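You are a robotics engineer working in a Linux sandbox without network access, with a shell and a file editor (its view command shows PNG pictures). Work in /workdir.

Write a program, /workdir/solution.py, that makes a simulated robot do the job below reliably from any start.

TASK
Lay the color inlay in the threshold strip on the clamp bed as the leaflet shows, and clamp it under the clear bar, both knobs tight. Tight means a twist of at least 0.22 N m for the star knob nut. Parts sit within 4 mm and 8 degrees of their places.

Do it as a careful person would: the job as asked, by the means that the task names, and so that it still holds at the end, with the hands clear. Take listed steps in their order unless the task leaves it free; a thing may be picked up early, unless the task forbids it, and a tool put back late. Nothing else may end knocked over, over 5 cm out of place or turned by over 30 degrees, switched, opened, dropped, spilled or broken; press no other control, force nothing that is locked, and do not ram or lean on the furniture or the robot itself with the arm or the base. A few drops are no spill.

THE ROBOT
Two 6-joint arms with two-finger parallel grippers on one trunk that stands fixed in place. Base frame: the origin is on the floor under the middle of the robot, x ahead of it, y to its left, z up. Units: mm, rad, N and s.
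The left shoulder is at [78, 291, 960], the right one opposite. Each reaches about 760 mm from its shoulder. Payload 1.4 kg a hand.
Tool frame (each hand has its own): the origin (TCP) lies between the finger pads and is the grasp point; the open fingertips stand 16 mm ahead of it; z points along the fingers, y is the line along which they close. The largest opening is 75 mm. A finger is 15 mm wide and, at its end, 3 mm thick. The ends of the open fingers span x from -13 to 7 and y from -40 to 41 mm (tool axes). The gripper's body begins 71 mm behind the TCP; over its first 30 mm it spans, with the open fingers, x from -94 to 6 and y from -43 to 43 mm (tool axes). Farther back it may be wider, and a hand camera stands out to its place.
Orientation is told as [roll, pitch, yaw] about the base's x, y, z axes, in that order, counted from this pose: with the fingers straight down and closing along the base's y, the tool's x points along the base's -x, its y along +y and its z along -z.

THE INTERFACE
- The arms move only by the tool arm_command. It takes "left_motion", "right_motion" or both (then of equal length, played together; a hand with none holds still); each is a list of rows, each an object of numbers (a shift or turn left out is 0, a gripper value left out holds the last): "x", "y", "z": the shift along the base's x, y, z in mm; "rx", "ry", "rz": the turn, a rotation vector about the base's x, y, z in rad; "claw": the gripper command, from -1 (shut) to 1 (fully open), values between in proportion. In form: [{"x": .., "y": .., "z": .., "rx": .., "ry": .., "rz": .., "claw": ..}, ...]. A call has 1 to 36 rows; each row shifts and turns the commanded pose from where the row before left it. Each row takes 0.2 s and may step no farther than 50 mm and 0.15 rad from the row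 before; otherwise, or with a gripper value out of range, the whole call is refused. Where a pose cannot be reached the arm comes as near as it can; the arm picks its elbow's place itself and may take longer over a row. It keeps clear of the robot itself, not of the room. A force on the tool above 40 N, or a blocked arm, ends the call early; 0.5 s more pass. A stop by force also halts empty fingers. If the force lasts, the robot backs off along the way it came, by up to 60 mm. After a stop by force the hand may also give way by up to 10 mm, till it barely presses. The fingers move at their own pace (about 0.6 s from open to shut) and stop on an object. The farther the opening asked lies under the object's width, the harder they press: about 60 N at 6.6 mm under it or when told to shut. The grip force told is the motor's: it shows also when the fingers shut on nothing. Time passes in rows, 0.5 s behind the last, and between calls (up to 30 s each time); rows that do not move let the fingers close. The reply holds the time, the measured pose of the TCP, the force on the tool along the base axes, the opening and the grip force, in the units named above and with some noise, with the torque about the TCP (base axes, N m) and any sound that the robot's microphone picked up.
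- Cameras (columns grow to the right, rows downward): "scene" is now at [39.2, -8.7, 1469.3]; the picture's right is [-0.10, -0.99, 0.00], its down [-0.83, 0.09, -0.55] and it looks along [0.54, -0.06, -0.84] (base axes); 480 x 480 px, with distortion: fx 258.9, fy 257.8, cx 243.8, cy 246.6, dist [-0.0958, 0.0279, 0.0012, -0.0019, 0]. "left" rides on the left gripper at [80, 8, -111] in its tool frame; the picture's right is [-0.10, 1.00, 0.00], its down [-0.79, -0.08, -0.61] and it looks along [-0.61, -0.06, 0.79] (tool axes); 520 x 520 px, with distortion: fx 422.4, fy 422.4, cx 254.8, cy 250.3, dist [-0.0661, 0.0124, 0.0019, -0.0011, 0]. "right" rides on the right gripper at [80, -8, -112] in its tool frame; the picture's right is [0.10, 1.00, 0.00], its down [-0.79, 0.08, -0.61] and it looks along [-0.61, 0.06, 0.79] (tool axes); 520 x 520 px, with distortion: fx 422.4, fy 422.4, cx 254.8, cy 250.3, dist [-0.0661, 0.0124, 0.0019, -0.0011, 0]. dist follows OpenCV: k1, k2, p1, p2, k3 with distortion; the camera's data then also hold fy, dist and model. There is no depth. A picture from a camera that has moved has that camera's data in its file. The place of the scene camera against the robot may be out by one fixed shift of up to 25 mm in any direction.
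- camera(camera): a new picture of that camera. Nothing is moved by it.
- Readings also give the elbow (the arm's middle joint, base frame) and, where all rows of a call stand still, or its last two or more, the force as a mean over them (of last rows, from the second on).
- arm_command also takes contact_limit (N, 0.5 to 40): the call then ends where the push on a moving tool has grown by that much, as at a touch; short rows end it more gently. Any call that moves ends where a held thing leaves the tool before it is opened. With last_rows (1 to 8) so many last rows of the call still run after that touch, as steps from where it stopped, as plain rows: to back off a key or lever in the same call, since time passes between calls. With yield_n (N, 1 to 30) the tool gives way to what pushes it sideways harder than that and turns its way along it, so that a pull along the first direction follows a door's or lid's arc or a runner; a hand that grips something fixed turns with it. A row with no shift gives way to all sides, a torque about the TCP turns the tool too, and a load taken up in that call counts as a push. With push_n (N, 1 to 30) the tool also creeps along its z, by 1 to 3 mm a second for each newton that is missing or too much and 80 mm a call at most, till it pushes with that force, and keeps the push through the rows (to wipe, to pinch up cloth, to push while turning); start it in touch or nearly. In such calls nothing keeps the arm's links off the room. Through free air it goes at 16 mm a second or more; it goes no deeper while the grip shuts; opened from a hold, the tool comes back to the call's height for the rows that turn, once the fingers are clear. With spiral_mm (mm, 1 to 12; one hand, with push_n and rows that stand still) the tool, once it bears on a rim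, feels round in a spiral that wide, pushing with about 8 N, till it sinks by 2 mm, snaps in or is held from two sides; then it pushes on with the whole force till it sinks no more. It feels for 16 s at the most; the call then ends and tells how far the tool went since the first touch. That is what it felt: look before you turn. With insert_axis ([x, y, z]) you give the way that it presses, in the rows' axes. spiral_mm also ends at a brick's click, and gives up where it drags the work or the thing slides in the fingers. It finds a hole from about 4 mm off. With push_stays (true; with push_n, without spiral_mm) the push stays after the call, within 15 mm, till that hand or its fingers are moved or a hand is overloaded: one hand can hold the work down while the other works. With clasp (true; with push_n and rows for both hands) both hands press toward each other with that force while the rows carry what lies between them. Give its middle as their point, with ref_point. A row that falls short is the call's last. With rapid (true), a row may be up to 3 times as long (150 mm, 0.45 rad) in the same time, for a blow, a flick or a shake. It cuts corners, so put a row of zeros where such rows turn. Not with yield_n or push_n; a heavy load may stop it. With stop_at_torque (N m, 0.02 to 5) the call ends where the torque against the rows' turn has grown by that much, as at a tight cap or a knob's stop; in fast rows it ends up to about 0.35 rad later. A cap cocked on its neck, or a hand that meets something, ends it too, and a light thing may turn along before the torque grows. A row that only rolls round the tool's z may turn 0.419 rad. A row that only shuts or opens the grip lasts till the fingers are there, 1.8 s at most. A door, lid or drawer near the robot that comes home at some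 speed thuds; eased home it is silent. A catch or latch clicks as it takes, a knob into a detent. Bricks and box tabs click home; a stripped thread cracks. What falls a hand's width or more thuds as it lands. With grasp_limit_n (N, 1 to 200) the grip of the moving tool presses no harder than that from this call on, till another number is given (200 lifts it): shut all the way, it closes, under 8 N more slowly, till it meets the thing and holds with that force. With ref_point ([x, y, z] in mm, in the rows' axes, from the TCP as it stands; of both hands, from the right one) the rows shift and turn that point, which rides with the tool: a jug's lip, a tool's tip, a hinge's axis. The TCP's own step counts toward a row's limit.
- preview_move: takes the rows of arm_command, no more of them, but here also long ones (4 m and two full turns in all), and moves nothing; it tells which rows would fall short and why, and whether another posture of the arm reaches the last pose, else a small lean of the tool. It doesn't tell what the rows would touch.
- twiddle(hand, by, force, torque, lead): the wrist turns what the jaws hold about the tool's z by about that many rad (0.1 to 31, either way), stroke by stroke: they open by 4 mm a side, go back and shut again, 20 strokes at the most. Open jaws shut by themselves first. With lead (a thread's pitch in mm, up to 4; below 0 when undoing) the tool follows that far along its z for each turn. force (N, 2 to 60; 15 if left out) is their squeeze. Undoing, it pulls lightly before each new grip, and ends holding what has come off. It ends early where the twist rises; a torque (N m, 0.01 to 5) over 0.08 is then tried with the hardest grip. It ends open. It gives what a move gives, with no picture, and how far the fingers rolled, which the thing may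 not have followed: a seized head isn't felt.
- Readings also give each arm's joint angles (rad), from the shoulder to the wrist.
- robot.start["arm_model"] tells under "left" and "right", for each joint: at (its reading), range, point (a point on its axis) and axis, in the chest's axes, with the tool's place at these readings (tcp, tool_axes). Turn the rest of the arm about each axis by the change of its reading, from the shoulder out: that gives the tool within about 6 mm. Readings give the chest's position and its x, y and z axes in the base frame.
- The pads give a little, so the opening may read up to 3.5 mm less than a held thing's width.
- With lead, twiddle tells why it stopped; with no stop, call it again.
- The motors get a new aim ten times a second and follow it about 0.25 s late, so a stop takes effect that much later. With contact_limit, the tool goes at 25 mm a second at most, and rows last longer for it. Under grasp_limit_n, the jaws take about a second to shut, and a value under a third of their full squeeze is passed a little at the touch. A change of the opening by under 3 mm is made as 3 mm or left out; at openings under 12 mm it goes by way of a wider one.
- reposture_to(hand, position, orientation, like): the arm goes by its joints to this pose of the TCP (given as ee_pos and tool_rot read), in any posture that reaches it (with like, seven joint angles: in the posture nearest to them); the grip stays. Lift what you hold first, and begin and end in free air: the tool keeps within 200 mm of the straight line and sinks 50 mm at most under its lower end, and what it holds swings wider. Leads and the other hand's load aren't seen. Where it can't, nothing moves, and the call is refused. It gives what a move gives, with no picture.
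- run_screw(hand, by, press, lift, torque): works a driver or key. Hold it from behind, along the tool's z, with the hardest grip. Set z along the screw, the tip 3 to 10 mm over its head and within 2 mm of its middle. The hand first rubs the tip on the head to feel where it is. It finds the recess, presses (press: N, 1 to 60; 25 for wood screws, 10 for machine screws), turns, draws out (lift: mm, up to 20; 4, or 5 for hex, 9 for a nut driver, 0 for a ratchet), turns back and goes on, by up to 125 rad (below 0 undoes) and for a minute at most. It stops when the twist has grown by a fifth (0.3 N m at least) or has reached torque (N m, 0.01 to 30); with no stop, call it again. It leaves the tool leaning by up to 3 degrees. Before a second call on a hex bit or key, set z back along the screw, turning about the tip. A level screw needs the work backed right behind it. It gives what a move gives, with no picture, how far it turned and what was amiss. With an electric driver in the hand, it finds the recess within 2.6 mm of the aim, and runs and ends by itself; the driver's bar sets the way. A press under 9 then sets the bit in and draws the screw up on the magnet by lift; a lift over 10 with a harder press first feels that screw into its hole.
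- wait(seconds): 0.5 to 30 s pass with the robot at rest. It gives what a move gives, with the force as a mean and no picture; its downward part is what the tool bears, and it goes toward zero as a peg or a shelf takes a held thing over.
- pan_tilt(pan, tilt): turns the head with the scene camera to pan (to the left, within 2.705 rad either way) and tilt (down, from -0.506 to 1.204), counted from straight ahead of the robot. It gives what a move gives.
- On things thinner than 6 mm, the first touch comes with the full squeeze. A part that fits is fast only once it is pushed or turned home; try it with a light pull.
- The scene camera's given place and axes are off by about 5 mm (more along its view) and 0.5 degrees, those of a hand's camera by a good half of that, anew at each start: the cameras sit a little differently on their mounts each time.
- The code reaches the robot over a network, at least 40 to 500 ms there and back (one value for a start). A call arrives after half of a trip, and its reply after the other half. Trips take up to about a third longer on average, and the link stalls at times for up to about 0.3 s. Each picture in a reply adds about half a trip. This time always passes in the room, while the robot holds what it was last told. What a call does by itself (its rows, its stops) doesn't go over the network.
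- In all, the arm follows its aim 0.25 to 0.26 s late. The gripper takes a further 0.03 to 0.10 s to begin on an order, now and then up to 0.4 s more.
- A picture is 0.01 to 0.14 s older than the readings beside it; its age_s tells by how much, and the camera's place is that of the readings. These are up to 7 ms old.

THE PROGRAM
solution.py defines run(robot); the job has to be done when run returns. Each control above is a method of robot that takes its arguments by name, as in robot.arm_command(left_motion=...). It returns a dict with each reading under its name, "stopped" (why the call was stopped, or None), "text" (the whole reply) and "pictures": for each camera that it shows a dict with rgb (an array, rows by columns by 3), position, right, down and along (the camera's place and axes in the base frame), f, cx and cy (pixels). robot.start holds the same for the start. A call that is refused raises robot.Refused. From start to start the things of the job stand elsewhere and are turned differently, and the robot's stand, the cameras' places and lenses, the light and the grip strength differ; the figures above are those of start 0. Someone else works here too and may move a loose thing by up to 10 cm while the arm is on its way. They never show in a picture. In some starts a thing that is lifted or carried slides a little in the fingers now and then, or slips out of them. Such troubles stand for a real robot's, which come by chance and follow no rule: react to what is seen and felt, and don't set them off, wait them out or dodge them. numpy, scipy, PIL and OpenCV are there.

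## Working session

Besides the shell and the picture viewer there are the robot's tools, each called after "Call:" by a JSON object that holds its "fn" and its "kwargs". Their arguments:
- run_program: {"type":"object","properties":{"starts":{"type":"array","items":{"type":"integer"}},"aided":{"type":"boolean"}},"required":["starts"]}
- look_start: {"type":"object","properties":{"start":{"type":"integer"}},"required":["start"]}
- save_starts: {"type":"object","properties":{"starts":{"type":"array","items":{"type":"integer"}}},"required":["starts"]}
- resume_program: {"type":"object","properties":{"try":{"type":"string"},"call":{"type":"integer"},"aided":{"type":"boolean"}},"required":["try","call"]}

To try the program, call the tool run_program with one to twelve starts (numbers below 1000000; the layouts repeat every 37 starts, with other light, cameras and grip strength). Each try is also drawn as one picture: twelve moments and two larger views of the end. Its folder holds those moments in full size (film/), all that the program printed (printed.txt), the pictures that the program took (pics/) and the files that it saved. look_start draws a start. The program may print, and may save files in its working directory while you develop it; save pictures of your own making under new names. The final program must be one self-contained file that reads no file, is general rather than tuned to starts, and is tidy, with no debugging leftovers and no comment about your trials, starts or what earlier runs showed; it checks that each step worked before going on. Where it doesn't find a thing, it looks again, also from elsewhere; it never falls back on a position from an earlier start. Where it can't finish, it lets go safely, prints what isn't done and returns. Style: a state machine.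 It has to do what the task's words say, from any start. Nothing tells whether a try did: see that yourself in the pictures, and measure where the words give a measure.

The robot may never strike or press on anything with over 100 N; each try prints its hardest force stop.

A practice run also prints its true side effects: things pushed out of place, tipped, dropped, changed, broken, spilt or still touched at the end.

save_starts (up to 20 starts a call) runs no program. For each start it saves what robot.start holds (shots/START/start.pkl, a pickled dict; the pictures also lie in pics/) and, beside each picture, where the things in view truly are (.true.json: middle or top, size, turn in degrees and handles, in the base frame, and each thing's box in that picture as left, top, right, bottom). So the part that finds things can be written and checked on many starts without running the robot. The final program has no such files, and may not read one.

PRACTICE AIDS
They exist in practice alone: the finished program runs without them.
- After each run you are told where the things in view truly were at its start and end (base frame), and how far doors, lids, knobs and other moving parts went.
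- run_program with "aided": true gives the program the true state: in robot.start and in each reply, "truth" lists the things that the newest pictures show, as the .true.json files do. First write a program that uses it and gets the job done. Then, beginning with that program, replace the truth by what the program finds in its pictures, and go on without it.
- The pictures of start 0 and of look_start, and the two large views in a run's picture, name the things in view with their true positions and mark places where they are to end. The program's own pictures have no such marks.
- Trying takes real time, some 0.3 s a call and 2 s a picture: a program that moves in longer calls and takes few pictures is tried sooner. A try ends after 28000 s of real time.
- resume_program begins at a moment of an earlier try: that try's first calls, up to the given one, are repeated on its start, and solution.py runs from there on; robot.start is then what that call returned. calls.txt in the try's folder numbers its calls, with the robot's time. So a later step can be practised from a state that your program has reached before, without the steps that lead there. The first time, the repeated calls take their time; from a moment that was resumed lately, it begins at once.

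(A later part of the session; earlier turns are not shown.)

```bash
cd /workdir; for s in 0 4 6 7 9 10 16 17; do d=runs/036_start$s; echo "== $s $(stat -c %y $d/solution.py | cut -c12-19) $(stat -c %y $d/dbg.txt | cut -c12-19) $(grep STATE $d/dbg.txt | tail -1)"; grep -n "SETBACK\|STOPPED\|SOUND\|TEXT" $d/dbg.txt | cut -c1-170 | head -24; done
```

```text
== 0 22:35:47 22:56:57 STATE FETCH ('bar', 0) call 539 t=1235 cpu=69 rss=1193
== 4 22:35:48 22:50:37 STATE FETCH ('bar', 0) call 398 t=827 cpu=53 rss=855
89:   STOPPED stopped in row 10 (left hand): the held thing left the tool; the commanded pose is now the measured one
90:SETBACK a move was stopped in row 10 (left hand): the held thing left the tool; the commanded pose is now the measured one
== 6 22:35:45 23:02:06 STATE RETIRE ('brown piece', 1) call 615 t=1577 cpu=232 rss=1196
526:SETBACK the brown piece does not lie in its place
542:SETBACK the brown piece is not where it was
554:SETBACK the brown piece is not where it was
581:SETBACK the grip on the brown piece missed
591:SETBACK the brown piece is not where it was
603:SETBACK the brown piece is not where it was
618:SETBACK the brown piece is not where it was
633:SETBACK the brown piece is not where it was
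669:SETBACK the brown piece is not where it was
== 7 22:35:48 22:56:37 STATE FETCH ('bar', 0) call 551 t=1213 cpu=73 rss=1164
638:SETBACK something is in the way of the right hand
== 9 22:35:28 22:52:19 STATE RETIRE ('pink piece', 1) call 456 t=1047 cpu=128 rss=1188
121:SETBACK the black piece does not lie in its place
170:SETBACK the black piece is not where it was
193:SETBACK the grip on the black piece missed
208:SETBACK the grip on the black piece missed
215:SETBACK the black piece is not where it was
363:SETBACK the pink piece does not lie in its place
382:SETBACK the grip on the pink piece missed
400:SETBACK the grip on the pink piece missed
417:SETBACK the grip on the pink piece missed
427:SETBACK the pink piece is not where it was
444:SETBACK the grip on the pink piece missed
454:SETBACK the pink piece is not where it was
472:SETBACK the grip on the pink piece missed
483:SETBACK the pink piece is not where it was
== 10 22:35:27 22:57:38 STATE FETCH ('bar', 0) call 605 t=1235 cpu=81 rss=1189
== 16 22:35:28 23:02:44 STATE RETIRE None call 694 t=1567 cpu=84 rss=1189
123:SETBACK the grip on the black piece missed
760:SETBACK no hand reaches round the knob
765:SETBACK no hand reaches round the knob
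770:SETBACK no hand reaches round the knob
775:SETBACK no hand reaches round the knob
780:SETBACK no hand reaches round the knob
785:SETBACK no hand reaches round the knob
790:SETBACK no hand reaches round the knob
795:SETBACK no hand reaches round the knob
800:SETBACK no hand reaches round the knob
== 17 22:35:28 23:32:37 STATE RETIRE None call 1520 t=3150 cpu=188 rss=1204
690:SETBACK no grip will do for laying the brown piece
716:SETBACK no grip will do for laying the brown piece
742:SETBACK no grip will do for laying the brown piece
769:SETBACK no grip will do for laying the brown piece
1112:   STOPPED stopped in row 5 (right hand): the held thing left the tool; the commanded pose is now the measured one
1113:SETBACK a move was stopped in row 5 (right hand): the held thing left the tool; the commanded pose is now the measured one
```

```bash
cd /workdir && grep -v "^     move" runs/036_start9/dbg.txt | sed -n '58,125p' | cut -c1-150
```

```text
look 22 right (1.0, 70) at [-0.4  1.7 49.7] moved [ 0.5 -0.3 -0.5 -0.   0.  -0.1]
look 23 left (0.84, 180) at [ -3.6 163.  127.3] moved [-0.3 -0.5 -1.6 -0.2 -0.5 -0.2]
  held 1.0 135 moved [-0.2  0.   0.3  0.   0.2 -0. ] opening 55.8
  over [-0.5 -1.   8.7  0.1  0.4  0. ]
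     press [ 0.2 -1.   3.5 -0.2  0.1 -0. ]
  ends [ 112.9   -0.2    4.1 -115.1   -0.1    4.9]
look 24 right (1.0, 58) at [-0.1  1.8 43. ] moved [ 0.2  0.6  0.5  0.  -0.   0. ]
look 25 left (0.73, 159) at [ -3.7 162.1 129.9] moved [-0.3 -1.3  1.4 -0.1  0.  -0.1]
  held 0.83 115 moved [-0.9  0.   0.4  0.  -0.  -0.2] opening 55.8
  ends [ 112.4    0.1   -0.2 -115.6   -0.2    2.6]
STATE CHECK ('strip', 0) call 70 t=152 cpu=19 rss=843
look 26 right (0.98, 119) at [-0.6  1.8 80.3] moved [ 0.2  0.5  0.7 -0.  -0.1  0. ]
  inlay 1.0 111 [-0.1  0.   0.1  0.  -0.  -0.1]
STATE CHOOSE ('strip', 0) call 71 t=152 cpu=19 rss=843
STATE FIND ('black piece', 0) call 71 t=152 cpu=19 rss=843
STATE TAKE ('black piece', 0) call 71 t=152 cpu=19 rss=843
plan black piece left 2.03 y-127 l18 r0 [ 49.  258.4  24. ] 41.6
look 27 left (1.0, 32) at [ 50.1 255.1  71.3] moved [ 2.1 -3.5  1.7 -0.1 -0.1 -0.1]
  found black piece 17.71 1.0 [ 52.  264.    6.1] 54.47 0.0
plan black piece left 1.86 y-126 l18 r0 [ 47.5 257.6  24. ] 41.6
     press [ 1.2  0.   0.5 -0.1 -0.2  0. ]
  at grip [ 1.1  0.2  0.5 -0.1 -0.2  0. ]
  closed 29.7 [ 0.3  0.4 -0.3 -0.  -0.1 -0. ]
look 28 left (1.0, 12) at [ 44.8 259.8  47. ] moved [0. 0. 0. 0. 0. 0.]
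  held 0.9 27 moved [-3.7 -1.   5.8  0.6 -2.6 -0.9] opening 29.7
STATE LAY ('black piece', 0) call 84 t=189 cpu=21 rss=843
  gap 4.25 0.25 11.7
look 29 left (0.98, 173) at [  1.9 108.4  76.5] moved [-0.3  0.4 -0.2  0.   0.1 -0.1]
  inlay 0.85 88 [ 0.2 -0.3  0.1  0.   0.  -0. ]
  held 0.77 23 moved [ 0.3 -0.3 -0.1 -0.2 -0.4  0.3] opening 29.7
     press [-2.   1.1 -3.4  0.5  0.5  0.3]
     press [-10.6   1.6  -2.2   0.5   2.   -0.5]
     press [-8.3  1.1 -4.5  0.7  2.2 -0.1]
     press [ 1.4  9.3 -0.2  1.4  0.1  0.9]
STATE CHECK ('black piece', 0) call 100 t=232 cpu=21 rss=843
look 30 left (0.96, 196) at [  0.7 122.5 100.9] moved [ 1.6  0.4 -0.3 -0.  -0.   0. ]
  inlay 0.75 91 [-0.2 -0.   0.1  0.  -0.  -0. ]
  lies 0.29 12 riding 0.44 18 False slide 0.23
look 31 left (0.98, 273) at [-30.9 114.8 129.9] moved [ 0.9 -0.2 -0.1  0.   0.1  0. ]
  inlay 0.85 295 [-0.2 -0.2  0.1  0.  -0.1 -0. ]
  lies 0.1 4 riding 0.3 14 True slide 0.24
look 32 left (0.9, 181) at [-14.8  87.9  99.4] moved [ 1.1 -0.9  1.2 -0.4  0.4 -0.1]
  inlay 0.86 204 [-0.  -0.   0.2  0.   0.   0. ]
  lies 0.12 4 riding 0.4 20 False slide 0.83
SETBACK the black piece does not lie in its place
STATE RECOVER ('black piece', 0) call 105 t=244 cpu=23 rss=843
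STATE CHOOSE ('black piece', 0) call 112 t=254 cpu=23 rss=843
STATE FIND ('black piece', 0) call 112 t=254 cpu=23 rss=843
look 33 left (0.97, 332) at [-125.9  130.3  233.6] moved [-0.1 -0.3 -0.3  0.   0.  -0.1]
  found black piece 15.67 0.89 [  2.3 112.8  38.4] -87.83 0.3
STATE TAKE ('black piece', 0) call 114 t=260 cpu=26 rss=1164
plan black piece left 0.87 y92 l30 r0 [  2.  120.8  56.2] 41.6
look 34 left (0.98, 223) at [  1.4 121.6 102.6] moved [-0.3 -0.3 -0.6 -0.   0.1 -0.1]
  found black piece 15.84 0.95 [  1.3 113.1  41.1] -88.14 9.04
plan black piece left 2.51 y92 l48 r9 [  4.  107.4  57.1] 41.6
look 35 left (0.87, 194) at [ 11.5 107.8 103.8] moved [-0.1  0.2 -0.3  0.  -0.1 -0.2]
  found black piece 14.77 0.87 [  1.4 113.1  38.7] -88.79 0.91
plan black piece left 1.22 y91 l36 r1 [  1.5 118.   56. ] 41.6
     press [-0.5  0.3 -0.2 -0.   0.1  0.1]
  at grip [-0.7  0.8  0.8  0.1  0.2  0.1]
  closed 29.4 [-0.7  0.5  0.4  0.   0.3  0.3]
look 36 left (0.97, 193) at [ -0.6 117.9  83.1] moved [-0.2 -0.4 -1.3  0.   0.1 -0.2]
  held 1.0 20 moved [ 0.3  0.7 -0.5  0.1  0.1 -0.6] opening 29.4
STATE LAY ('black piece', 0) call 126 t=290 cpu=32 rss=1164
  gap 4.25 0.25 11.6
look 37 left (0.97, 172) at [  0.5 107.   72.1] moved [-0.1  0.1  0.1  0.  -0.  -0.1]
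  inlay 0.88 89 [-0.1 -0.   0.1  0.  -0.  -0. ]
  held 1.0 20 moved [ 0.2 -0.1 -0.2  0.2  0.1 -0.2] opening 29.4
```

```bash
cd /workdir && sed -n '495,560p' runs/036_start6/dbg.txt | grep -v "^     move" | cut -c1-150
```

```text
     press [ 0.2 -0.7  0.6 -0.1  0.  -0.2]
  at grip [ 0.4 -0.7 -0.1 -0.  -0.2 -0.1]
  closed 29.5 [ 0.5 -0.7 -0.1 -0.  -0.2 -0.3]
look 86 right (0.99, 96) at [-123.5 -169.8   53.3] moved [ 0.6 -0.5 -0.2 -0.  -0.1  0. ]
  held 0.9 18 moved [ 0.4  0.4 -0.  -0.  -0.1  0.3] opening 29.5
STATE LAY ('brown piece', 1) call 452 t=988 cpu=61 rss=1192
  gap 4.5 0.25 10.89
look 87 right (0.97, 83) at [ -1.4 -20.7  72.6] moved [ 0.5  0.1 -0.1 -0.  -0.  -0. ]
  inlay 0.92 193 [-0.4  0.3  0.2  0.  -0.  -0.2]
  held 0.85 17 moved [-0.  -0.1  0.  -0.2 -0.  -0. ] opening 29.5
     press [ 0.2  1.3  4.2  0.   0.4 -0.1]
     press [-2.   1.4  4.6  0.3 -0.2  0.6]
     press [-3.7  1.8  2.1 -0.2  0.2  0.5]
     press [-2.9  4.5  3.2  0.   0.1  0.5]
STATE CHECK ('brown piece', 1) call 468 t=1020 cpu=62 rss=1192
look 88 right (0.9, 125) at [ -2.8 -20.2 105.4] moved [-0.   0.7  0.1  0.1 -0.   0.1]
  inlay 0.86 277 [-0.4  0.4  0.1 -0.   0.  -0.1]
  lies 0.53 18 riding 1.0 42 True slide 5.84
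look 89 right (0.98, 57) at [-22.8 -37.   99.8] moved [ 0.5  0.3  0.   0.  -0.   0. ]
  inlay 0.64 330 [-0.2  0.7 -0.2 -0.  -0.  -0. ]
  lies 0.43 18 riding 0.87 46 True slide 5.7
look 90 right (0.9, 152) at [-36.9 -21.7  89.4] moved [-0.   0.8  0.9  0.4  0.4  0.2]
  inlay 0.75 275 [-0.5  1.5  0.7 -0.  -0.  -0.1]
  lies 0.74 23 riding 0.9 38 True slide 5.35
SETBACK the brown piece does not lie in its place
STATE RECOVER ('brown piece', 1) call 474 t=1038 cpu=64 rss=1192
STATE CHOOSE ('brown piece', 1) call 481 t=1049 cpu=64 rss=1192
STATE FIND ('brown piece', 1) call 481 t=1049 cpu=64 rss=1192
look 91 right (0.89, 388) at [-153.4  -34.   210.5] moved [-0.5  0.7  0.1 -0.  -0.   0.1]
  found brown piece 14.94 0.92 [ -4.6 -31.9  38.1] 92.45 8.81
STATE TAKE ('brown piece', 1) call 483 t=1055 cpu=67 rss=1192
plan brown piece right 12.88 y71 l-36 r-1 [ -7.4 -38.8  52.4] 54.28
look 92 right (0.89, 216) at [ -7.9 -40.1  99.5] moved [-0.  -0.2  0.1  0.   0.  -0. ]
  found brown piece 9.11 0.69 [-3.2 14.5 47.2] -103.43 7.77
plan brown piece left 10.31 y77 l-6 r-18 [-8.  13.6 61.1] 43.29
look 93 left (0.98, 176) at [-21.7  18.2 106. ] moved [ 1.2 -0.2  0.3 -0.  -0.1 -0.1]
  found brown piece 5.74 0.64 [-4.8 25.3 49.3] 22.63 8.38
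plan brown piece right 7.44 y22 l-42 r4 [-11.4  21.3  65.7] 41.6
look 94 right (1.0, 113) at [ -5.   16.6 111.8] moved [ 0.2  0.4  0.2  0.  -0.   0. ]
SETBACK the brown piece is not where it was
STATE RECOVER ('brown piece', 1) call 491 t=1095 cpu=88 rss=1192
STATE CHOOSE ('brown piece', 1) call 493 t=1109 cpu=88 rss=1192
STATE FIND ('brown piece', 1) call 493 t=1109 cpu=88 rss=1192
look 95 left (0.99, 430) at [-129.8   40.   234.6] moved [-1.1 -0.8  0.3 -0.1 -0.  -0. ]
  found brown piece 15.56 0.93 [ -4.2 -31.6  38. ] 91.52 8.78
STATE TAKE ('brown piece', 1) call 496 t=1120 cpu=91 rss=1192
plan brown piece right 12.92 y70 l-36 r-1 [ -7.  -38.5  52.3] 54.31
look 96 right (0.89, 220) at [ -4.8 -44.1 100.4] moved [ 0.4 -0.7 -0.2  0.   0.  -0.1]
  found brown piece 7.47 0.65 [-3.1 14.9 47.1] -105.35 8.6
plan brown piece left 10.45 y75 l0 r-19 [-7.7 14.9 60.4] 43.27
look 97 left (0.99, 159) at [-18.7  22.5 104.4] moved [ 0.5 -0.   0.1  0.1 -0.  -0.1]
SETBACK the brown piece is not where it was
STATE RECOVER ('brown piece', 1) call 502 t=1149 cpu=101 rss=1192
STATE CHOOSE ('brown piece', 1) call 504 t=1156 cpu=101 rss=1192
STATE FIND ('brown piece', 1) call 504 t=1156 cpu=101 rss=1192
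look 98 left (0.97, 419) at [-123.    30.4  230. ] moved [-1.6 -1.2 -0.1 -0.   0.  -0.1]
  found brown piece 14.98 0.92 [ -4.2 -31.4  38.1] 91.91 8.89
STATE TAKE ('brown piece', 1) call 506 t=1161 cpu=103 rss=1192
```

```bash
cd /workdir && awk '/STATE FIND \(.black piece., 1/{f=1} /STATE FIND \(.pink piece., 0/{f=0} f' runs/036_start6/dbg.txt | grep -v "^     move" | cut -c1-150 | head -70; grep -n "STATE" runs/036_start6/dbg.txt | awk '{print $2,$3,$4,$5,$7}' | tr '\n' ';' | cut -c1-3000
```

```text
STATE FIND ('black piece', 1) call 129 t=301 cpu=33 rss=857
STATE TAKE ('black piece', 1) call 129 t=301 cpu=33 rss=857
plan black piece right 1.26 y-119 l30 r0 [-100.7 -309.    23.8] 41.6
look 37 right (1.0, 26) at [-102.2 -315.2   72.3] moved [-1.8 -1.7  0.4 -0.   0.1 -0. ]
  found black piece 15.48 1.0 [ -97.6 -301.5    6.1] 62.23 0.0
plan black piece right 1.22 y-118 l30 r0 [-101.3 -308.6   23.8] 41.6
     press [-1.1  0.6  0.3  0.2  0.3  0.1]
     press [-0.5  0.1 -0.6 -0.1  0.5 -0.2]
  at grip [-0.5  0.7 -0.4 -0.1  0.5 -0.2]
  closed 29.5 [-0.6  0.4 -0.3 -0.1  0.5 -0.2]
look 38 right (1.0, 26) at [-102.  -307.    53.1] moved [-0.3  0.8 -0.4  0.1  0.1  0.1]
  held 1.0 21 moved [-0.7 -0.2 -0.2 -0.3  0.3  0.6] opening 29.5
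STATE LAY ('black piece', 1) call 141 t=327 cpu=34 rss=857
  gap 4.25 0.25 11.7
look 39 right (0.93, 148) at [  -0.4 -109.5   69.1] moved [ 0.6  0.5 -0.6 -0.   0.1  0.1]
  inlay 0.73 104 [-0.   0.3  0.2 -0.  -0.  -0.1]
  held 1.0 21 moved [ 0.5 -0.5 -0.6 -0.1 -0.3 -0.4] opening 29.5
     press [-0.6 -0.3  0.9 -0.4  0.3  0.1]
     press [-0.9  0.5 -0.5  0.   0.3 -0.1]
     press [-1.4  0.6 -1.3 -0.5  0.2  0.2]
     press [-0.1 -0.8 -0.2 -0.2 -0.2  0.1]
STATE CHECK ('black piece', 1) call 155 t=356 cpu=35 rss=857
look 40 right (0.97, 181) at [   1.2 -111.5   91.5] moved [ 0.3 -0.2 -0.4 -0.   0.1  0.1]
  inlay 0.91 119 [-0.2  0.1  0.1 -0.  -0.  -0.2]
  lies 0.94 31 riding 1.0 41 False slide 1.02
STATE CHOOSE ('black piece', 1) call 156 t=356 cpu=35 rss=857
SURVEY None call 0 cpu=0;CHOOSE None call 43 cpu=19;FIND ('strip', 0) call t=109;TAKE ('strip', 0) call t=109;LAY ('strip', 0) call t=146;CHECK ('strip', 0) call t=185;CHOOSE ('strip', 0) call t=185;FIND ('black piece', 0) 79;TAKE ('black piece', 0) 79;SHIFT ('black piece', 0) 91;FIND ('black piece', 0) 101;TAKE ('black piece', 0) 101;LAY ('black piece', 0) 112;CHECK ('black piece', 0) 128;CHOOSE ('black piece', 0) 129;FIND ('black piece', 1) 129;TAKE ('black piece', 1) 129;LAY ('black piece', 1) 141;CHECK ('black piece', 1) 155;CHOOSE ('black piece', 1) 156;FIND ('pink piece', 0) 156;TAKE ('pink piece', 0) 156;SHIFT ('pink piece', 0) 168;FIND ('pink piece', 0) 178;TAKE ('pink piece', 0) 178;LAY ('pink piece', 0) 190;CHECK ('pink piece', 0) 207;CHOOSE ('pink piece', 0) 208;FIND ('pink piece', 1) 208;TAKE ('pink piece', 1) 208;SHIFT ('pink piece', 1) 218;FIND ('pink piece', 1) 229;TAKE ('pink piece', 1) 229;LAY ('pink piece', 1) 244;CHECK ('pink piece', 1) 259;CHOOSE ('pink piece', 1) 260;FIND ('green piece', 0) 260;TAKE ('green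 piece', 0) 260;SHIFT ('green piece', 0) 273;FIND ('green piece', 0) 283;TAKE ('green piece', 0) 283;LAY ('green piece', 0) 294;CHECK ('green piece', 0) 310;CHOOSE ('green piece', 0) 311;FIND ('green piece', 1) 311;TAKE ('green piece', 1) 311;SHIFT ('green piece', 1) 327;FIND ('green piece', 1) 337;TAKE ('green piece', 1) 337;LAY ('green piece', 1) 348;CHECK ('green piece', 1) 364;CHOOSE ('green piece', 1) 365;FIND ('brown piece', 0) 365;TAKE ('brown piece', 0) 365;SHIFT ('brown piece', 0) 376;FIND ('brown piece', 0) 386;TAKE ('brown piece', 0) 386;LAY ('brown piece', 0) 399;CHECK ('brown piece', 0) 418;CHOOSE ('brown piece', 0) 419;FIND ('brown piece', 1) 419;TAKE ('brown piece', 1) 419;SHIFT ('brown piece', 1) 432;FIND ('brown piece', 1) 442;TAKE ('brown piece', 1) 442;LAY ('brown piece', 1) 452;CHECK ('brown piece', 1) 468;RECOVER ('brown piece', 1) 474;CHOOSE ('brown piece', 1) 481;FIND ('brown piece', 1) 481;TAKE ('brown piece', 1) 483;RECOVER ('brown piece', 1) 491;CHOOSE ('brown piece', 1) 493;FIND ('brown piece', 1) 493;TAKE ('brown piece', 1) 496;RECOVER ('brown piece', 1) 502;CHOOSE ('brown piece', 1) 504;FIND ('brown piece', 1) 504;TAKE ('brown piece', 1) 506;RECOVER ('brown piece', 1) 531;CHOOSE ('brown piece', 1) 533;FIND ('brown piece', 1) 533;TAKE ('brown piece', 1) 533;RECOVER ('brown piece', 1) 539;CHOOSE ('brown piece', 1) 541;FIND ('brown piece', 1) 541;TAKE ('brown piece', 1) 543;RECOVER ('brown piece', 1) 549;CHOOSE ('brown piece', 1) 551;FIND ('brown piece', 1) 551;TAKE ('brown piece', 1) 553;RECOVER ('brown piece', 1) 562;CHOOSE ('brown piece', 1) 564;FIND ('brown piece', 1) 564;TAKE ('brown piece', 1) 567;RECOVER ('brown piece', 1) 576;CHOOSE ('brown piece', 1) 578;FIND ('brown piece', 1) 578;TAKE ('brown piece', 1) 581;SHIFT ('brown piece', 1) 593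;FIND ('brown piece', 1) 603;TAKE ('brown piece', 1) 611;RECOVER ('brown piece', 1) 613;RETIRE ('brown piece', 1) 615;
```

```bash
cd /workdir && cat dev/sheet.py; python3 dev/sheet.py runs/036_start9 "[27,28,29,30]" plain
```

```text
exec(open('/workdir/dev/lib.py').read())
V=loadviews(sys.argv[1]); idx=eval(sys.argv[2]) if len(sys.argv)>2 else range(len(V)); ims=[]
for i in idx:
    v=V[i]; im=canvas(v)
    if v.name!='scene':
        if len(sys.argv)<4:
            for s in [BED,BOARD,*STUDS]: draw(im,v,s,np.eye(4))
        im=im[:380][::-1,::-1].copy()
    else: im=cv2.copyMakeBorder(im[50:430],0,0,20,20,0)
    cv2.putText(im,f'{i} {v.name}',(5,370),0,.6,(255,0,0),2); ims.append(im)
tile(ims,3)
```

View /tmp/m.png

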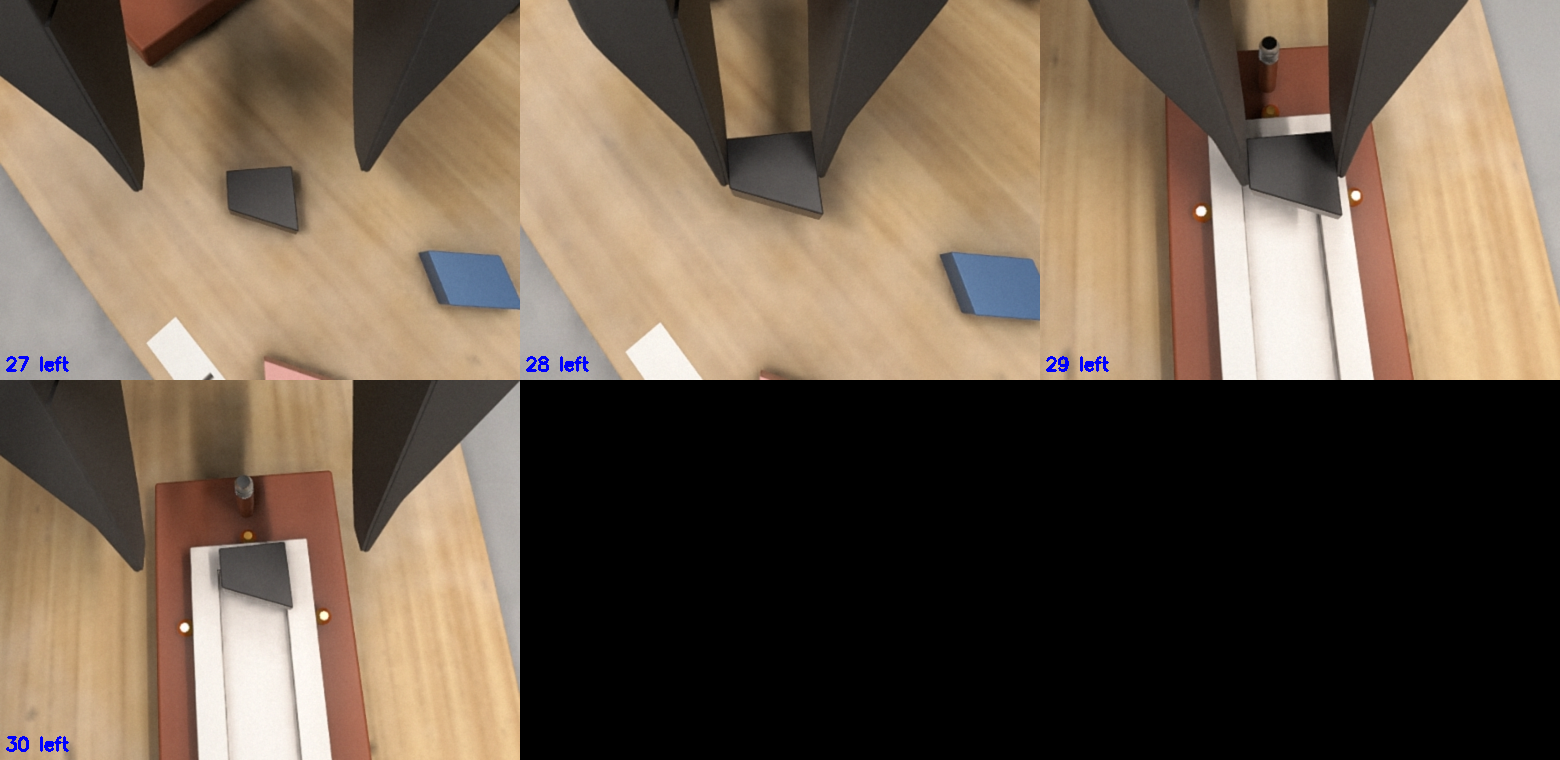

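```bash
cd /workdir && wc -l src/*.py && cat src/00_head.py src/10_geom.py src/20_arm.py
```

```text
    14 src/00_head.py
   179 src/10_geom.py
   320 src/20_arm.py
   121 src/30_view.py
   152 src/40_things.py
   126 src/50_fit.py
   321 src/55_find.py
   375 src/60_bench.py
   202 src/70_plan.py
   333 src/80_work.py
   176 src/82_clasp.py
    86 src/85_screw.py
   183 src/90_job.py
  2588 total
"""Lays the colour inlay in the threshold strip and clamps it under the clear bar."""

import collections
import enum
import functools
import itertools
import math

import cv2
import numpy as np
from scipy.optimize import least_squares
from scipy.spatial import ConvexHull
from scipy.spatial.transform import Rotation

# ----------------------------------------------------------------- geometry

UP = np.array([0.0, 0.0, 1.0])
FINGERS_DOWN = np.diag([-1.0, 1.0, -1.0])


def spin(axis, angle):
    """The rotation about axis 0, 1 or 2; an array of angles gives an array of rotations."""
    R = np.zeros(np.shape(angle) + (3, 3))
    i, j = (axis + 1) % 3, (axis + 2) % 3
    R[..., axis, axis] = 1
    R[..., i, i] = R[..., j, j] = np.cos(angle)
    R[..., j, i] = np.sin(angle)
    R[..., i, j] = -R[..., j, i]
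    return R


def rot_x(angle):
    return spin(0, angle)


def rot_y(angle):
    return spin(1, angle)


def rot_z(angle):
    return spin(2, angle)


def rot_exp(v):
    v = np.asarray(v, float)
    angle = np.linalg.norm(v, axis=-1)[..., None, None]
    K = np.cross(np.eye(3), v[..., None, :])
    return np.eye(3) + np.sinc(angle / math.pi) * K + np.sinc(angle / math.tau) ** 2 / 2 * K @ K


def rot_log(R):
    return Rotation.from_matrix(R.reshape(-1, 3, 3)).as_rotvec().reshape(R.shape[:-1])


def unit(v):
    v = np.asarray(v, float)
    return v / (np.linalg.norm(v, axis=-1, keepdims=True) + 1e-12)


def wrap(a, period=math.tau):
    return (a + period / 2) % period - period / 2


def pose(p=(0, 0, 0), R=np.eye(3)):
    T = np.zeros(np.broadcast_shapes(np.shape(p)[:-1], np.shape(R)[:-2]) + (4, 4))
    T[..., :3, 3], T[..., :3, :3], T[..., 3, 3] = p, R, 1
    return T


def inverse(T):
    R = np.swapaxes(T[..., :3, :3], -1, -2)
    return pose(-(R @ T[..., :3, 3:])[..., 0], R)


def apply(T, points):
    moved = np.asarray(points, float) @ np.swapaxes(T[..., :3, :3], -1, -2)
    return moved + (T[:3, 3] if T.ndim == 2 else T[..., None, :3, 3])


def shifted(T, d):
    return pose(T[..., :3, 3] + d, T[..., :3, :3])


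def nudged(T, x):
    """T shifted by x[:3] and turned by x[3:] about its own origin, in the parent's axes."""
    return pose(T[..., :3, 3] + x[..., :3], rot_exp(x[..., 3:]) @ T[..., :3, :3])


def offset(T, origin):
    """The x for which nudged(origin, x) is T."""
    turn = rot_log(T[..., :3, :3] @ np.swapaxes(origin[..., :3, :3], -1, -2))
    return np.concatenate([T[..., :3, 3] - origin[..., :3, 3], turn], axis=-1)


def distance(A, B):
    x = offset(A, B)
    return np.linalg.norm(x[:3]), np.linalg.norm(x[3:])


def heading(T):
    return math.atan2(T[1, 0], T[0, 0])


def tilt(T):
    return math.acos(np.clip(T[2, 2], -1, 1))


def attitude(yaw, lean=0.0, roll=0.0):
    """Hand turned by yaw, leaning about its closing axis, which roll takes out of level."""
    return rot_z(yaw) @ rot_x(roll) @ rot_y(lean) @ FINGERS_DOWN


def grid(*axes):
    """Every combination of the given values, as one flat array for each axis."""
    return [a.ravel() for a in np.meshgrid(*axes, indexing="ij")]


def degrees(first, last, step):
    return np.radians(np.arange(first, last + step / 2, step))


def in_batches(function, poses, size):
    """One number for each pose, worked out for so many poses at a time."""
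    flat = poses.reshape(-1, 4, 4)
    return np.concatenate([function(some) for some in np.array_split(flat, 1 + len(flat) // size)]).reshape(poses.shape[:-2])


def lowest(R, points):
    """The height of the lowest of the points, turned by each of many rotations."""
    return functools.reduce(np.minimum, (R[..., 2, :] @ point for point in points[ConvexHull(points).vertices]))


def logistic(x):
    return 1 / (1 + np.exp(-np.clip(x, -30, 30)))


class Solid:
    """A convex body with points sampled along its edges, from a least radius outward."""

    def __init__(self, corners, spacing=2.0, fillet=0.0, beyond=0.0):
        hull = ConvexHull(corners)
        self.corners = hull.points[hull.vertices]
        self.fillet = fillet
        planes = []
        for e in hull.equations:
            if not any(e[:3] @ p[:3] > 0.99999 for p in planes):
                planes.append(e)
        self.planes = np.array(planes)
        on = abs(self.corners @ self.planes[:, :3].T + self.planes[:, 3]) < 0.02
        rows = []
        for i, j in itertools.combinations(range(len(self.corners)), 2):
            faces = np.nonzero(on[i] & on[j])[0]
            if len(faces) == 2:
                a, d = self.corners[i], self.corners[j] - self.corners[i]
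                count = max(1, int(np.linalg.norm(d) / spacing))
                normals = self.planes[faces, :3].ravel()
                rows += [np.r_[a + d * k / (count + 1), unit(d), normals, np.linalg.norm(d) / count]
                         for k in range(1, count + 1)]
        rows = np.array([row for row in rows if math.hypot(*row[:2]) >= beyond])
        self.points, self.tangents, self.face_a, self.face_b, self.lengths = np.split(rows, [3, 6, 9, 12], axis=1)

    def hollowed(self):
        """Turns the edges into those of a recess of this shape, open at the top."""
        level = abs(self.tangents[:, 2]) < 0.5
        self.points, self.tangents, self.lengths = self.points[level], self.tangents[level], self.lengths[level]
        self.face_a = -(self.face_a + self.face_b)[level] * (1, 1, 0)
        self.face_b = 0 * self.face_a + UP
        return self

    def hides(self, eye, points, margin=0.0):
        """Whether the sight lines from eye to the points pass through the body (its own frame)."""
        grown = self.planes[:, 3] - self.fillet - margin
        start = self.planes[:, :3] @ eye + grown
        rate = (points - eye) @ self.planes[:, :3].T
        t = -start / np.where(abs(rate) < 1e-9, 1e-9, rate)
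        enter = np.where(rate < 0, t, 0).max(axis=1)
        leave = np.where(rate >= 0, t, 1).min(axis=1)
        return enter < leave


def prism(outline, low, high):
    return [(x, y, z) for x, y in outline for z in (low, high)]


def box(length, width, low, high):
    return prism([(i * length / 2, j * width / 2) for i in (-1, 1) for j in (-1, 1)], low, high)


def lathe(profile, centre=(0, 0), sides=16):
    turns = np.arange(sides) * 2 * math.pi / sides
    return [(centre[0] + r * math.cos(a), centre[1] + r * math.sin(a), z) for r, z in profile for a in turns]




# ----------------------------------------------------------------- the arms

UPPER_ARM, FOREARM, FOREARM_BEND = 264.0, math.hypot(245, 60), math.atan2(60, 245)
SHOULDER_LINK, WRIST_LINK = 20.0, 74.0
TCP_FROM_WRIST = np.array([43.8, 0.0, 166.3])
JOINT_LOW = np.array([-2.583, -1.536, 0.035, -1.536, 0.035, -2.059])
JOINT_HIGH = np.array([3.019, 2.059, 2.7, 1.536, 3.107, 2.059])
FRICTION = np.array([2.8, 7.0, 3.5, 4.5, 4.5, 4.0]) / 1000
MOST_SAG = np.array([20.0, 50.0, 50.0, 80.0, 80.0, 80.0]) / 1000
STIFFNESS = np.array([80.0, 80.0, 80.0, 10.0, 10.0, 10.0]) * 1000
FULL_OPENING = 75.0
UNMODELLED = np.diag(np.array([0.4, 0.4, 0.4, 0.001, 0.001, 0.001]) ** 2)


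class Setback(Exception):
    """A step did not work out; the state machine decides how to go on."""


def shoulder(side):
    return np.array([60.0, -300.0 * side, 960.0])


def forward(side, q):
    """Tool poses in the base frame for joint angles q (the six that move)."""
    swing, lift, elbow, wrist, sideways, roll = np.moveaxis(q, -1, 0)
    tip, fore = lift + elbow + wrist - math.pi, lift + elbow - FOREARM_BEND
    out = SHOULDER_LINK + UPPER_ARM * np.sin(lift) + FOREARM * np.sin(fore) - WRIST_LINK * np.sin(tip)
    up = UPPER_ARM * np.cos(lift) + FOREARM * np.cos(fore) - WRIST_LINK * np.cos(tip)
    R = rot_z(side * swing) @ rot_y(tip) @ rot_x(side * (math.pi / 2 - sideways)) @ rot_z(-side * roll)
    R = R @ FINGERS_DOWN
    p = np.stack([out * np.cos(swing), side * out * np.sin(swing), up], axis=-1)
    return pose(p + shoulder(side) + R @ TCP_FROM_WRIST, R)


def backward(side, T):
    """Joint angles for tool poses, and how far the elbow is from stretched out, in mm."""
    w = T[..., :3, 3] - T[..., :3, :3] @ TCP_FROM_WRIST - shoulder(side)
    swing = np.arctan2(w[..., 1], w[..., 0])
    R = rot_z(-swing) @ T[..., :3, :3]
    tip, sideways = np.arctan2(-R[..., 0, 2], -R[..., 2, 2]), np.arcsin(np.clip(R[..., 1, 2], -1, 1))
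    R = rot_x(-sideways) @ rot_y(-tip) @ R @ FINGERS_DOWN
    out = np.hypot(w[..., 0], w[..., 1]) - SHOULDER_LINK + WRIST_LINK * np.sin(tip)
    up = w[..., 2] + WRIST_LINK * np.cos(tip)
    span = np.hypot(out, up)
    bend = np.arccos(np.clip((span ** 2 - UPPER_ARM ** 2 - FOREARM ** 2) / (2 * UPPER_ARM * FOREARM), -1, 1))
    lift = np.arctan2(out, up) - np.arctan2(FOREARM * np.sin(bend), UPPER_ARM + FOREARM * np.cos(bend))
    elbow = bend + FOREARM_BEND
    roll = -side * np.arctan2(R[..., 1, 0], R[..., 0, 0])
    q = [side * swing, lift, elbow, tip + math.pi - lift - elbow, math.pi / 2 - side * sideways, roll]
    return np.stack(q, axis=-1), UPPER_ARM + FOREARM - span


def gravity_torques(side, q):
    """Rough torques of the arm's own weight on its joints, in N m."""
    swing, lift, elbow, wrist, sideways, roll = np.moveaxis(q, -1, 0)
    tip = lift + elbow + wrist - math.pi
    upper, fore = UPPER_ARM * np.sin(lift), FOREARM * np.sin(lift + elbow - FOREARM_BEND)
    bent = rot_y(tip) @ rot_x(side * (math.pi / 2 - sideways))
    R = bent @ rot_z(-side * roll) @ FINGERS_DOWN
    hand = R @ np.array([20.0, 0.0, 60.0])
    moment = np.cross(hand, -0.9 * UP)
    at_wrist = 0.9 * hand[..., 0] - 1.15 * WRIST_LINK * np.sin(tip)
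    at_elbow = at_wrist + 2.0 * fore
    torques = [0 * swing, at_elbow + 3.3 * upper, at_elbow, at_wrist,
               -side * (moment * bent[..., 0]).sum(-1), side * (moment * R[..., 2]).sum(-1)]
    return np.stack(torques, axis=-1) / 102


class Calibration:
    """Where a hand truly is on the bench, given its joint readings; learnt from pictures.

    The unknowns are the joints' zero errors, their sag under load and their play, small
    displacements of the arm's foot and of the hand on the wrist, and a smooth drift of the hand's
    place with the posture, which is largest where the elbow is nearly straight.
    """

    ZERO, SAG, PLAY, FOOT, FLANGE, DRIFT = (slice(6 * k, 6 * k + 6 if k < 5 else None) for k in range(6))
    SPREAD = np.r_[[0.03] * 6, 1e-6, 0.003, 0.003, 0.015, 0.02, 0.02, 0.002, [0.0007] * 5,
                   [18.0] * 3, [0.012] * 3, [1.0] * 3, [0.004] * 3,
                   np.outer([1.5] * 6 + [0], [1, 1, 1]).ravel() + np.r_[[0] * 18, 6, 1, 2]]

    def __init__(self, side, base):
        self.side, self.base = side, base
        self.x = np.zeros(len(self.SPREAD))
        self.covariance = np.diag(self.SPREAD ** 2)
        self.sightings = []
        self.slack = np.zeros(6)
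        self.last_miss = np.eye(4)

    def moved(self, change):
        """Follows each joint through its play, from -1 to 1."""
        self.slack = np.clip(self.slack + change / 0.004, -1, 1)

    def modelled(self, q, slack, x):
        straight = np.logaddexp(0, (0.98 - q[..., 2:3]) / 0.04) * 0.1
        shapes = np.concatenate([q - (0.2, 0.8, 1.0, 1.1, 1.57, 0.0), straight], axis=-1) * (1, 1, 1, 1, 1, 0.3, 1)
        drift = (shapes[..., None] * x[..., self.DRIFT].reshape(*x.shape[:-1], 7, 3)).sum(axis=-2)
        true = q + x[..., self.ZERO] + x[..., self.SAG] * gravity_torques(self.side, q) + x[..., self.PLAY] * slack
        T = shifted(forward(self.side, true), (rot_z(self.side * q[..., 0]) @ drift[..., None])[..., 0])
        foot = pose(shoulder(self.side))
        return self.base @ nudged(foot, x[..., self.FOOT]) @ inverse(foot) @ T @ nudged(np.eye(4), x[..., self.FLANGE])

    def slopes(self, q, slack):
        steps = self.SPREAD * 1e-3
        T = self.modelled(q[:, None], slack[:, None], self.x + np.diag(steps))
        return np.swapaxes(offset(T, self.modelled(q, slack, self.x)[:, None]), 1, 2) / steps

    def tool(self, q):
        return self.modelled(q, self.slack, self.x) @ self.last_miss

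    def joints(self, T, margin=0.08):
        """The readings at which the tool is truly at T, and whether the arm gets there with a margin to its stops."""
        told = inverse(self.base) @ T
        for _ in range(4):
            q, spare = backward(self.side, told)
            told = forward(self.side, q) @ inverse(self.tool(q)) @ T
        q, spare = backward(self.side, told)
        inside = np.all((q > JOINT_LOW + margin) & (q < JOINT_HIGH - margin), axis=-1)
        return q, inside & (spare > 0.5 + 40 * margin)

    def noise(self, J):
        loose = J[..., self.ZERO] * (0.0015, 0.0005, 0.0005, 0.0015, 0.0012, 0.0012)
        return loose @ np.swapaxes(loose, -1, -2) + UNMODELLED

    def doubt(self, q):
        J = self.slopes(q[None], self.slack[None])[0]
        return J @ self.covariance @ J.T + self.noise(J)

    def learn(self, q, T, information):
        """Takes in that the tool was seen at T."""
        noise = self.noise(self.slopes(q[None], self.slack[None])[0])
        weight = np.linalg.inv(np.eye(6) + information @ noise) @ information
        self.sightings.append((q, self.slack, T, (weight + weight.T) / 2))
        Q, slack, seen, W = (np.array(column) for column in zip(*self.sightings[-120:]))
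        prior = np.diag(self.SPREAD ** -2.0)
        for _ in range(3):
            J, e = self.slopes(Q, slack), offset(self.modelled(Q, slack, self.x), seen)
            trust = 1 / (1 + np.einsum("ni,nij,nj->n", e, W, e) / 40)
            JW = np.swapaxes(J, 1, 2) @ W * trust[:, None, None]
            self.covariance = np.linalg.inv(prior + (JW @ J).sum(axis=0))
            self.x = self.x - self.covariance @ (prior @ self.x + np.einsum("naj,nj->a", JW, e))
        self.last_miss = inverse(self.modelled(q, self.slack, self.x)) @ T


def between(a, b, shares):
    return np.add(a, np.outer(shares, np.subtract(b, a)))


def eased(count):
    """Shares of a way for count rows, with a gentle start and end."""
    speed = np.minimum(1, np.minimum(np.arange(1, count + 1), np.arange(count, 0, -1)) / 3)
    return np.cumsum(speed) / speed.sum()


class Lag:
    """By how much each joint stays behind its aim, learnt from the moves through free air.

    There is a sag that changes slowly with posture and load, and a drag against the way that the
    joint last went, which grows up to the joint's friction.
    """

    def __init__(self):
        self.sag, self.friction, self.drag = np.zeros(6), FRICTION, np.zeros(6)
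        self.covariance = np.array([np.diag([0.003, friction / 2]) ** 2 for friction in FRICTION])

    def follow(self, change):
        self.drag = np.clip(self.drag + change, -self.friction, self.friction)
        self.covariance[:, 0, 0] += 2e-5 * abs(change).max()

    def load_changed(self):
        self.covariance[:, 0, 0] += 0.015 ** 2

    def unload(self):
        self.sag = np.zeros(6)
        self.load_changed()

    def learn(self, lag):
        share = self.drag / self.friction
        slope = np.c_[np.ones(6), share]
        spread = (self.covariance * slope[:, None]).sum(axis=2)
        gain = spread / ((spread * slope).sum(axis=1, keepdims=True) + 0.002 ** 2)
        self.covariance -= gain[:, :, None] * spread[:, None]
        self.covariance += np.diag([0.0008, 0.0002]) ** 2
        sag, friction = gain.T * (lag - self.sag - self.drag)
        self.sag = np.clip(self.sag + sag, -MOST_SAG, MOST_SAG)
        self.friction = np.clip(self.friction + friction, FRICTION / 3, FRICTION * 3)
        self.drag = share * self.friction


def play(parts, rest=1, opening=None, **options):
    """Sends one arm, or both together, through their aims, which are joint angles."""
    motions = {arm.name + "_motion": arm.rows(aims, rest) for arm, aims in parts.items()}
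    for rows in motions.values():
        if opening is not None:
            rows[0]["claw"] = float(np.clip(2 * opening / FULL_OPENING - 1, -1, 1))
    for first in range(0, len(rows), 36):
        some = {name: rows[first:first + 36] for name, rows in motions.items()}
        reply = next(iter(parts)).robot.arm_command(**some, **options)
        for arm in parts:
            arm.read(reply)
        if reply["stopped"] or "hand out of reach" in reply["text"]:
            for arm in parts:
                arm.aim, arm.lag.drag = arm.q, np.zeros(6)
                arm.lag.load_changed()
            raise Setback(f"a move was {reply['stopped'] or 'cut short'}")


class Arm:
    """Moves one arm through true poses on the bench, making up for the lag of its joints."""

    def __init__(self, robot, name):
        self.robot, self.name = robot, name
        self.side = 1 if name == "right" else -1
        self.model, self.lag = Calibration(self.side, np.eye(4)), Lag()
        self.q = np.delete(robot.start[name + "_joint angles"], 2)
        self.read(robot.start)
        self.aim = self.q
        self.told_mount = inverse(forward(self.side, self.q)) @ View(robot.start["pictures"][name]).told
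        self.mount = self.told_mount
        self.held = self.in_hand = None

    def read(self, reply):
        R = Rotation.from_euler("xyz", reply[self.name + "_tool_rot"]).as_matrix()
        q = backward(self.side, pose(reply[self.name + "_ee_pos"], R @ FINGERS_DOWN))[0]
        self.model.moved(q - self.q)
        self.q = q
        self.opening = float(reply[self.name + "_grip_width"])
        self.moment = np.array(reply[self.name + "_moment"], float)
        trace(self, reply)  #dbg

    @property
    def tool(self):
        return self.model.tool(self.q)

    def joints(self, poses):
        q, reachable = self.model.joints(poses, 0.0)
        if not reachable.all():
            raise Setback(f"the {self.name} arm does not reach there")
        return q

    def rows(self, aims, rest):
        """The rows of a call that goes through the aims, which are joint angles, and then stands still."""
        aims = np.array([self.aim, *aims, *[aims[-1] if len(aims) else self.aim] * rest])
        for change in np.diff(aims, axis=0):
            self.lag.follow(change)
        self.aim, poses = aims[-1], forward(self.side, aims)
        return [dict(zip(("x", "y", "z", "rx", "ry", "rz"), map(float, step))) for step in offset(poses[1:], poses[:-1])]

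    def play(self, aims, rest=1, opening=None, **options):
        play({self: aims}, rest, opening, **options)

    def sampled(self, way, step):
        """As few points on way(shares), a curve of joint angles, as the step in mm allows."""
        for count in itertools.count(2):
            aims = way(np.r_[0, eased(count)])
            x = offset(forward(self.side, aims[1:]), forward(self.side, aims[:-1]))
            if np.linalg.norm(x[:, :3], axis=1).max() < step and np.linalg.norm(x[:, 3:], axis=1).max() < min(0.12, step / 80):
                return aims[1:]

    def sweep(self, way, step=42.0, opening=None):
        self.play(self.sampled(way, step), 2, opening)
        self.lag.learn(self.aim - self.q)

    def slopes(self, q):
        """How the fingertips shift and turn with each joint."""
        tips = forward(self.side, q + 1e-5 * np.eye(7, 6)) @ pose(FINGER_LENGTH * UP)
        return offset(tips[:6], tips[6]) / 1e-5

    def way_to(self, T, step, force=(0, 0, 0)):
        """Aims that take up the joints' friction and then lead to the true pose T, to push there with a force."""
        end = self.joints(T)
        drag = self.lag.friction * np.clip((end - self.q) / 0.002, -1, 1)
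        start = self.aim - self.lag.drag + drag
        end = end + self.lag.sag + drag + self.slopes(end)[:, :3] @ force / STIFFNESS
        return [start, *self.sampled(lambda shares: between(start, end, shares), step)]

    def move(self, T, step=6.0, opening=None):
        """A short, fine move through free air."""
        self.play(self.way_to(T, step), 1, opening)
        self.lag.learn(self.aim - self.q)
        log("     move", show(offset(self.tool, T)), "sag", self.lag.sag * 1000, self.lag.friction * 1000)  #dbg

    def settle(self, T, within=0.7, axes=(1, 1, 0.5), tries=4):
        for _ in range(tries):
            self.move(T)
            error = offset(self.tool, T)
            if np.linalg.norm(error[:3] * axes) < within and np.linalg.norm(error[3:]) < 0.012:
                return
        if np.linalg.norm(error[:3]) > 6:
            self.lag.unload()
            raise Setback(f"something is in the way of the {self.name} hand")

    def press(self, T, force=(0, 0, 0), step=3.0):
        """Heads for T, where the hand is to meet something and push on it; returns how far it ends from T."""
        self.play(self.way_to(T, step, force), 2)
        log("     press", show(offset(self.tool, T)))  #dbg
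        return offset(self.tool, T)

    def way_along(self, poses, forces):
        """Aims that lead the tool through true poses, a row for each, pushing with one force or one for each."""
        joints = self.joints(poses)
        drags = self.lag.friction * np.clip(np.gradient(joints, axis=0) / 0.002, -1, 1)
        forces = np.broadcast_to(forces, (len(joints), 3))
        return joints + self.lag.sag + drags + [self.slopes(q)[:, :3] @ f / STIFFNESS for q, f in zip(joints, forces)]

    def follow(self, poses, forces=(0, 0, 0), rest=1):
        self.play(self.way_along(poses, forces), rest)

    def relax(self, opening=None):
        """Takes the strain out of the joints, so that the hand stays put when it then lets go."""
        self.play(between(self.aim, self.q + self.lag.sag, (0.5, 1)))
        self.lag.drag = np.zeros(6)
        if opening is not None:
            self.play([], opening=opening, grasp_limit_n=200)

    def set_opening(self, opening, force=200):
        self.play([], opening=opening, grasp_limit_n=force)
        self.play([], rest=2)
```

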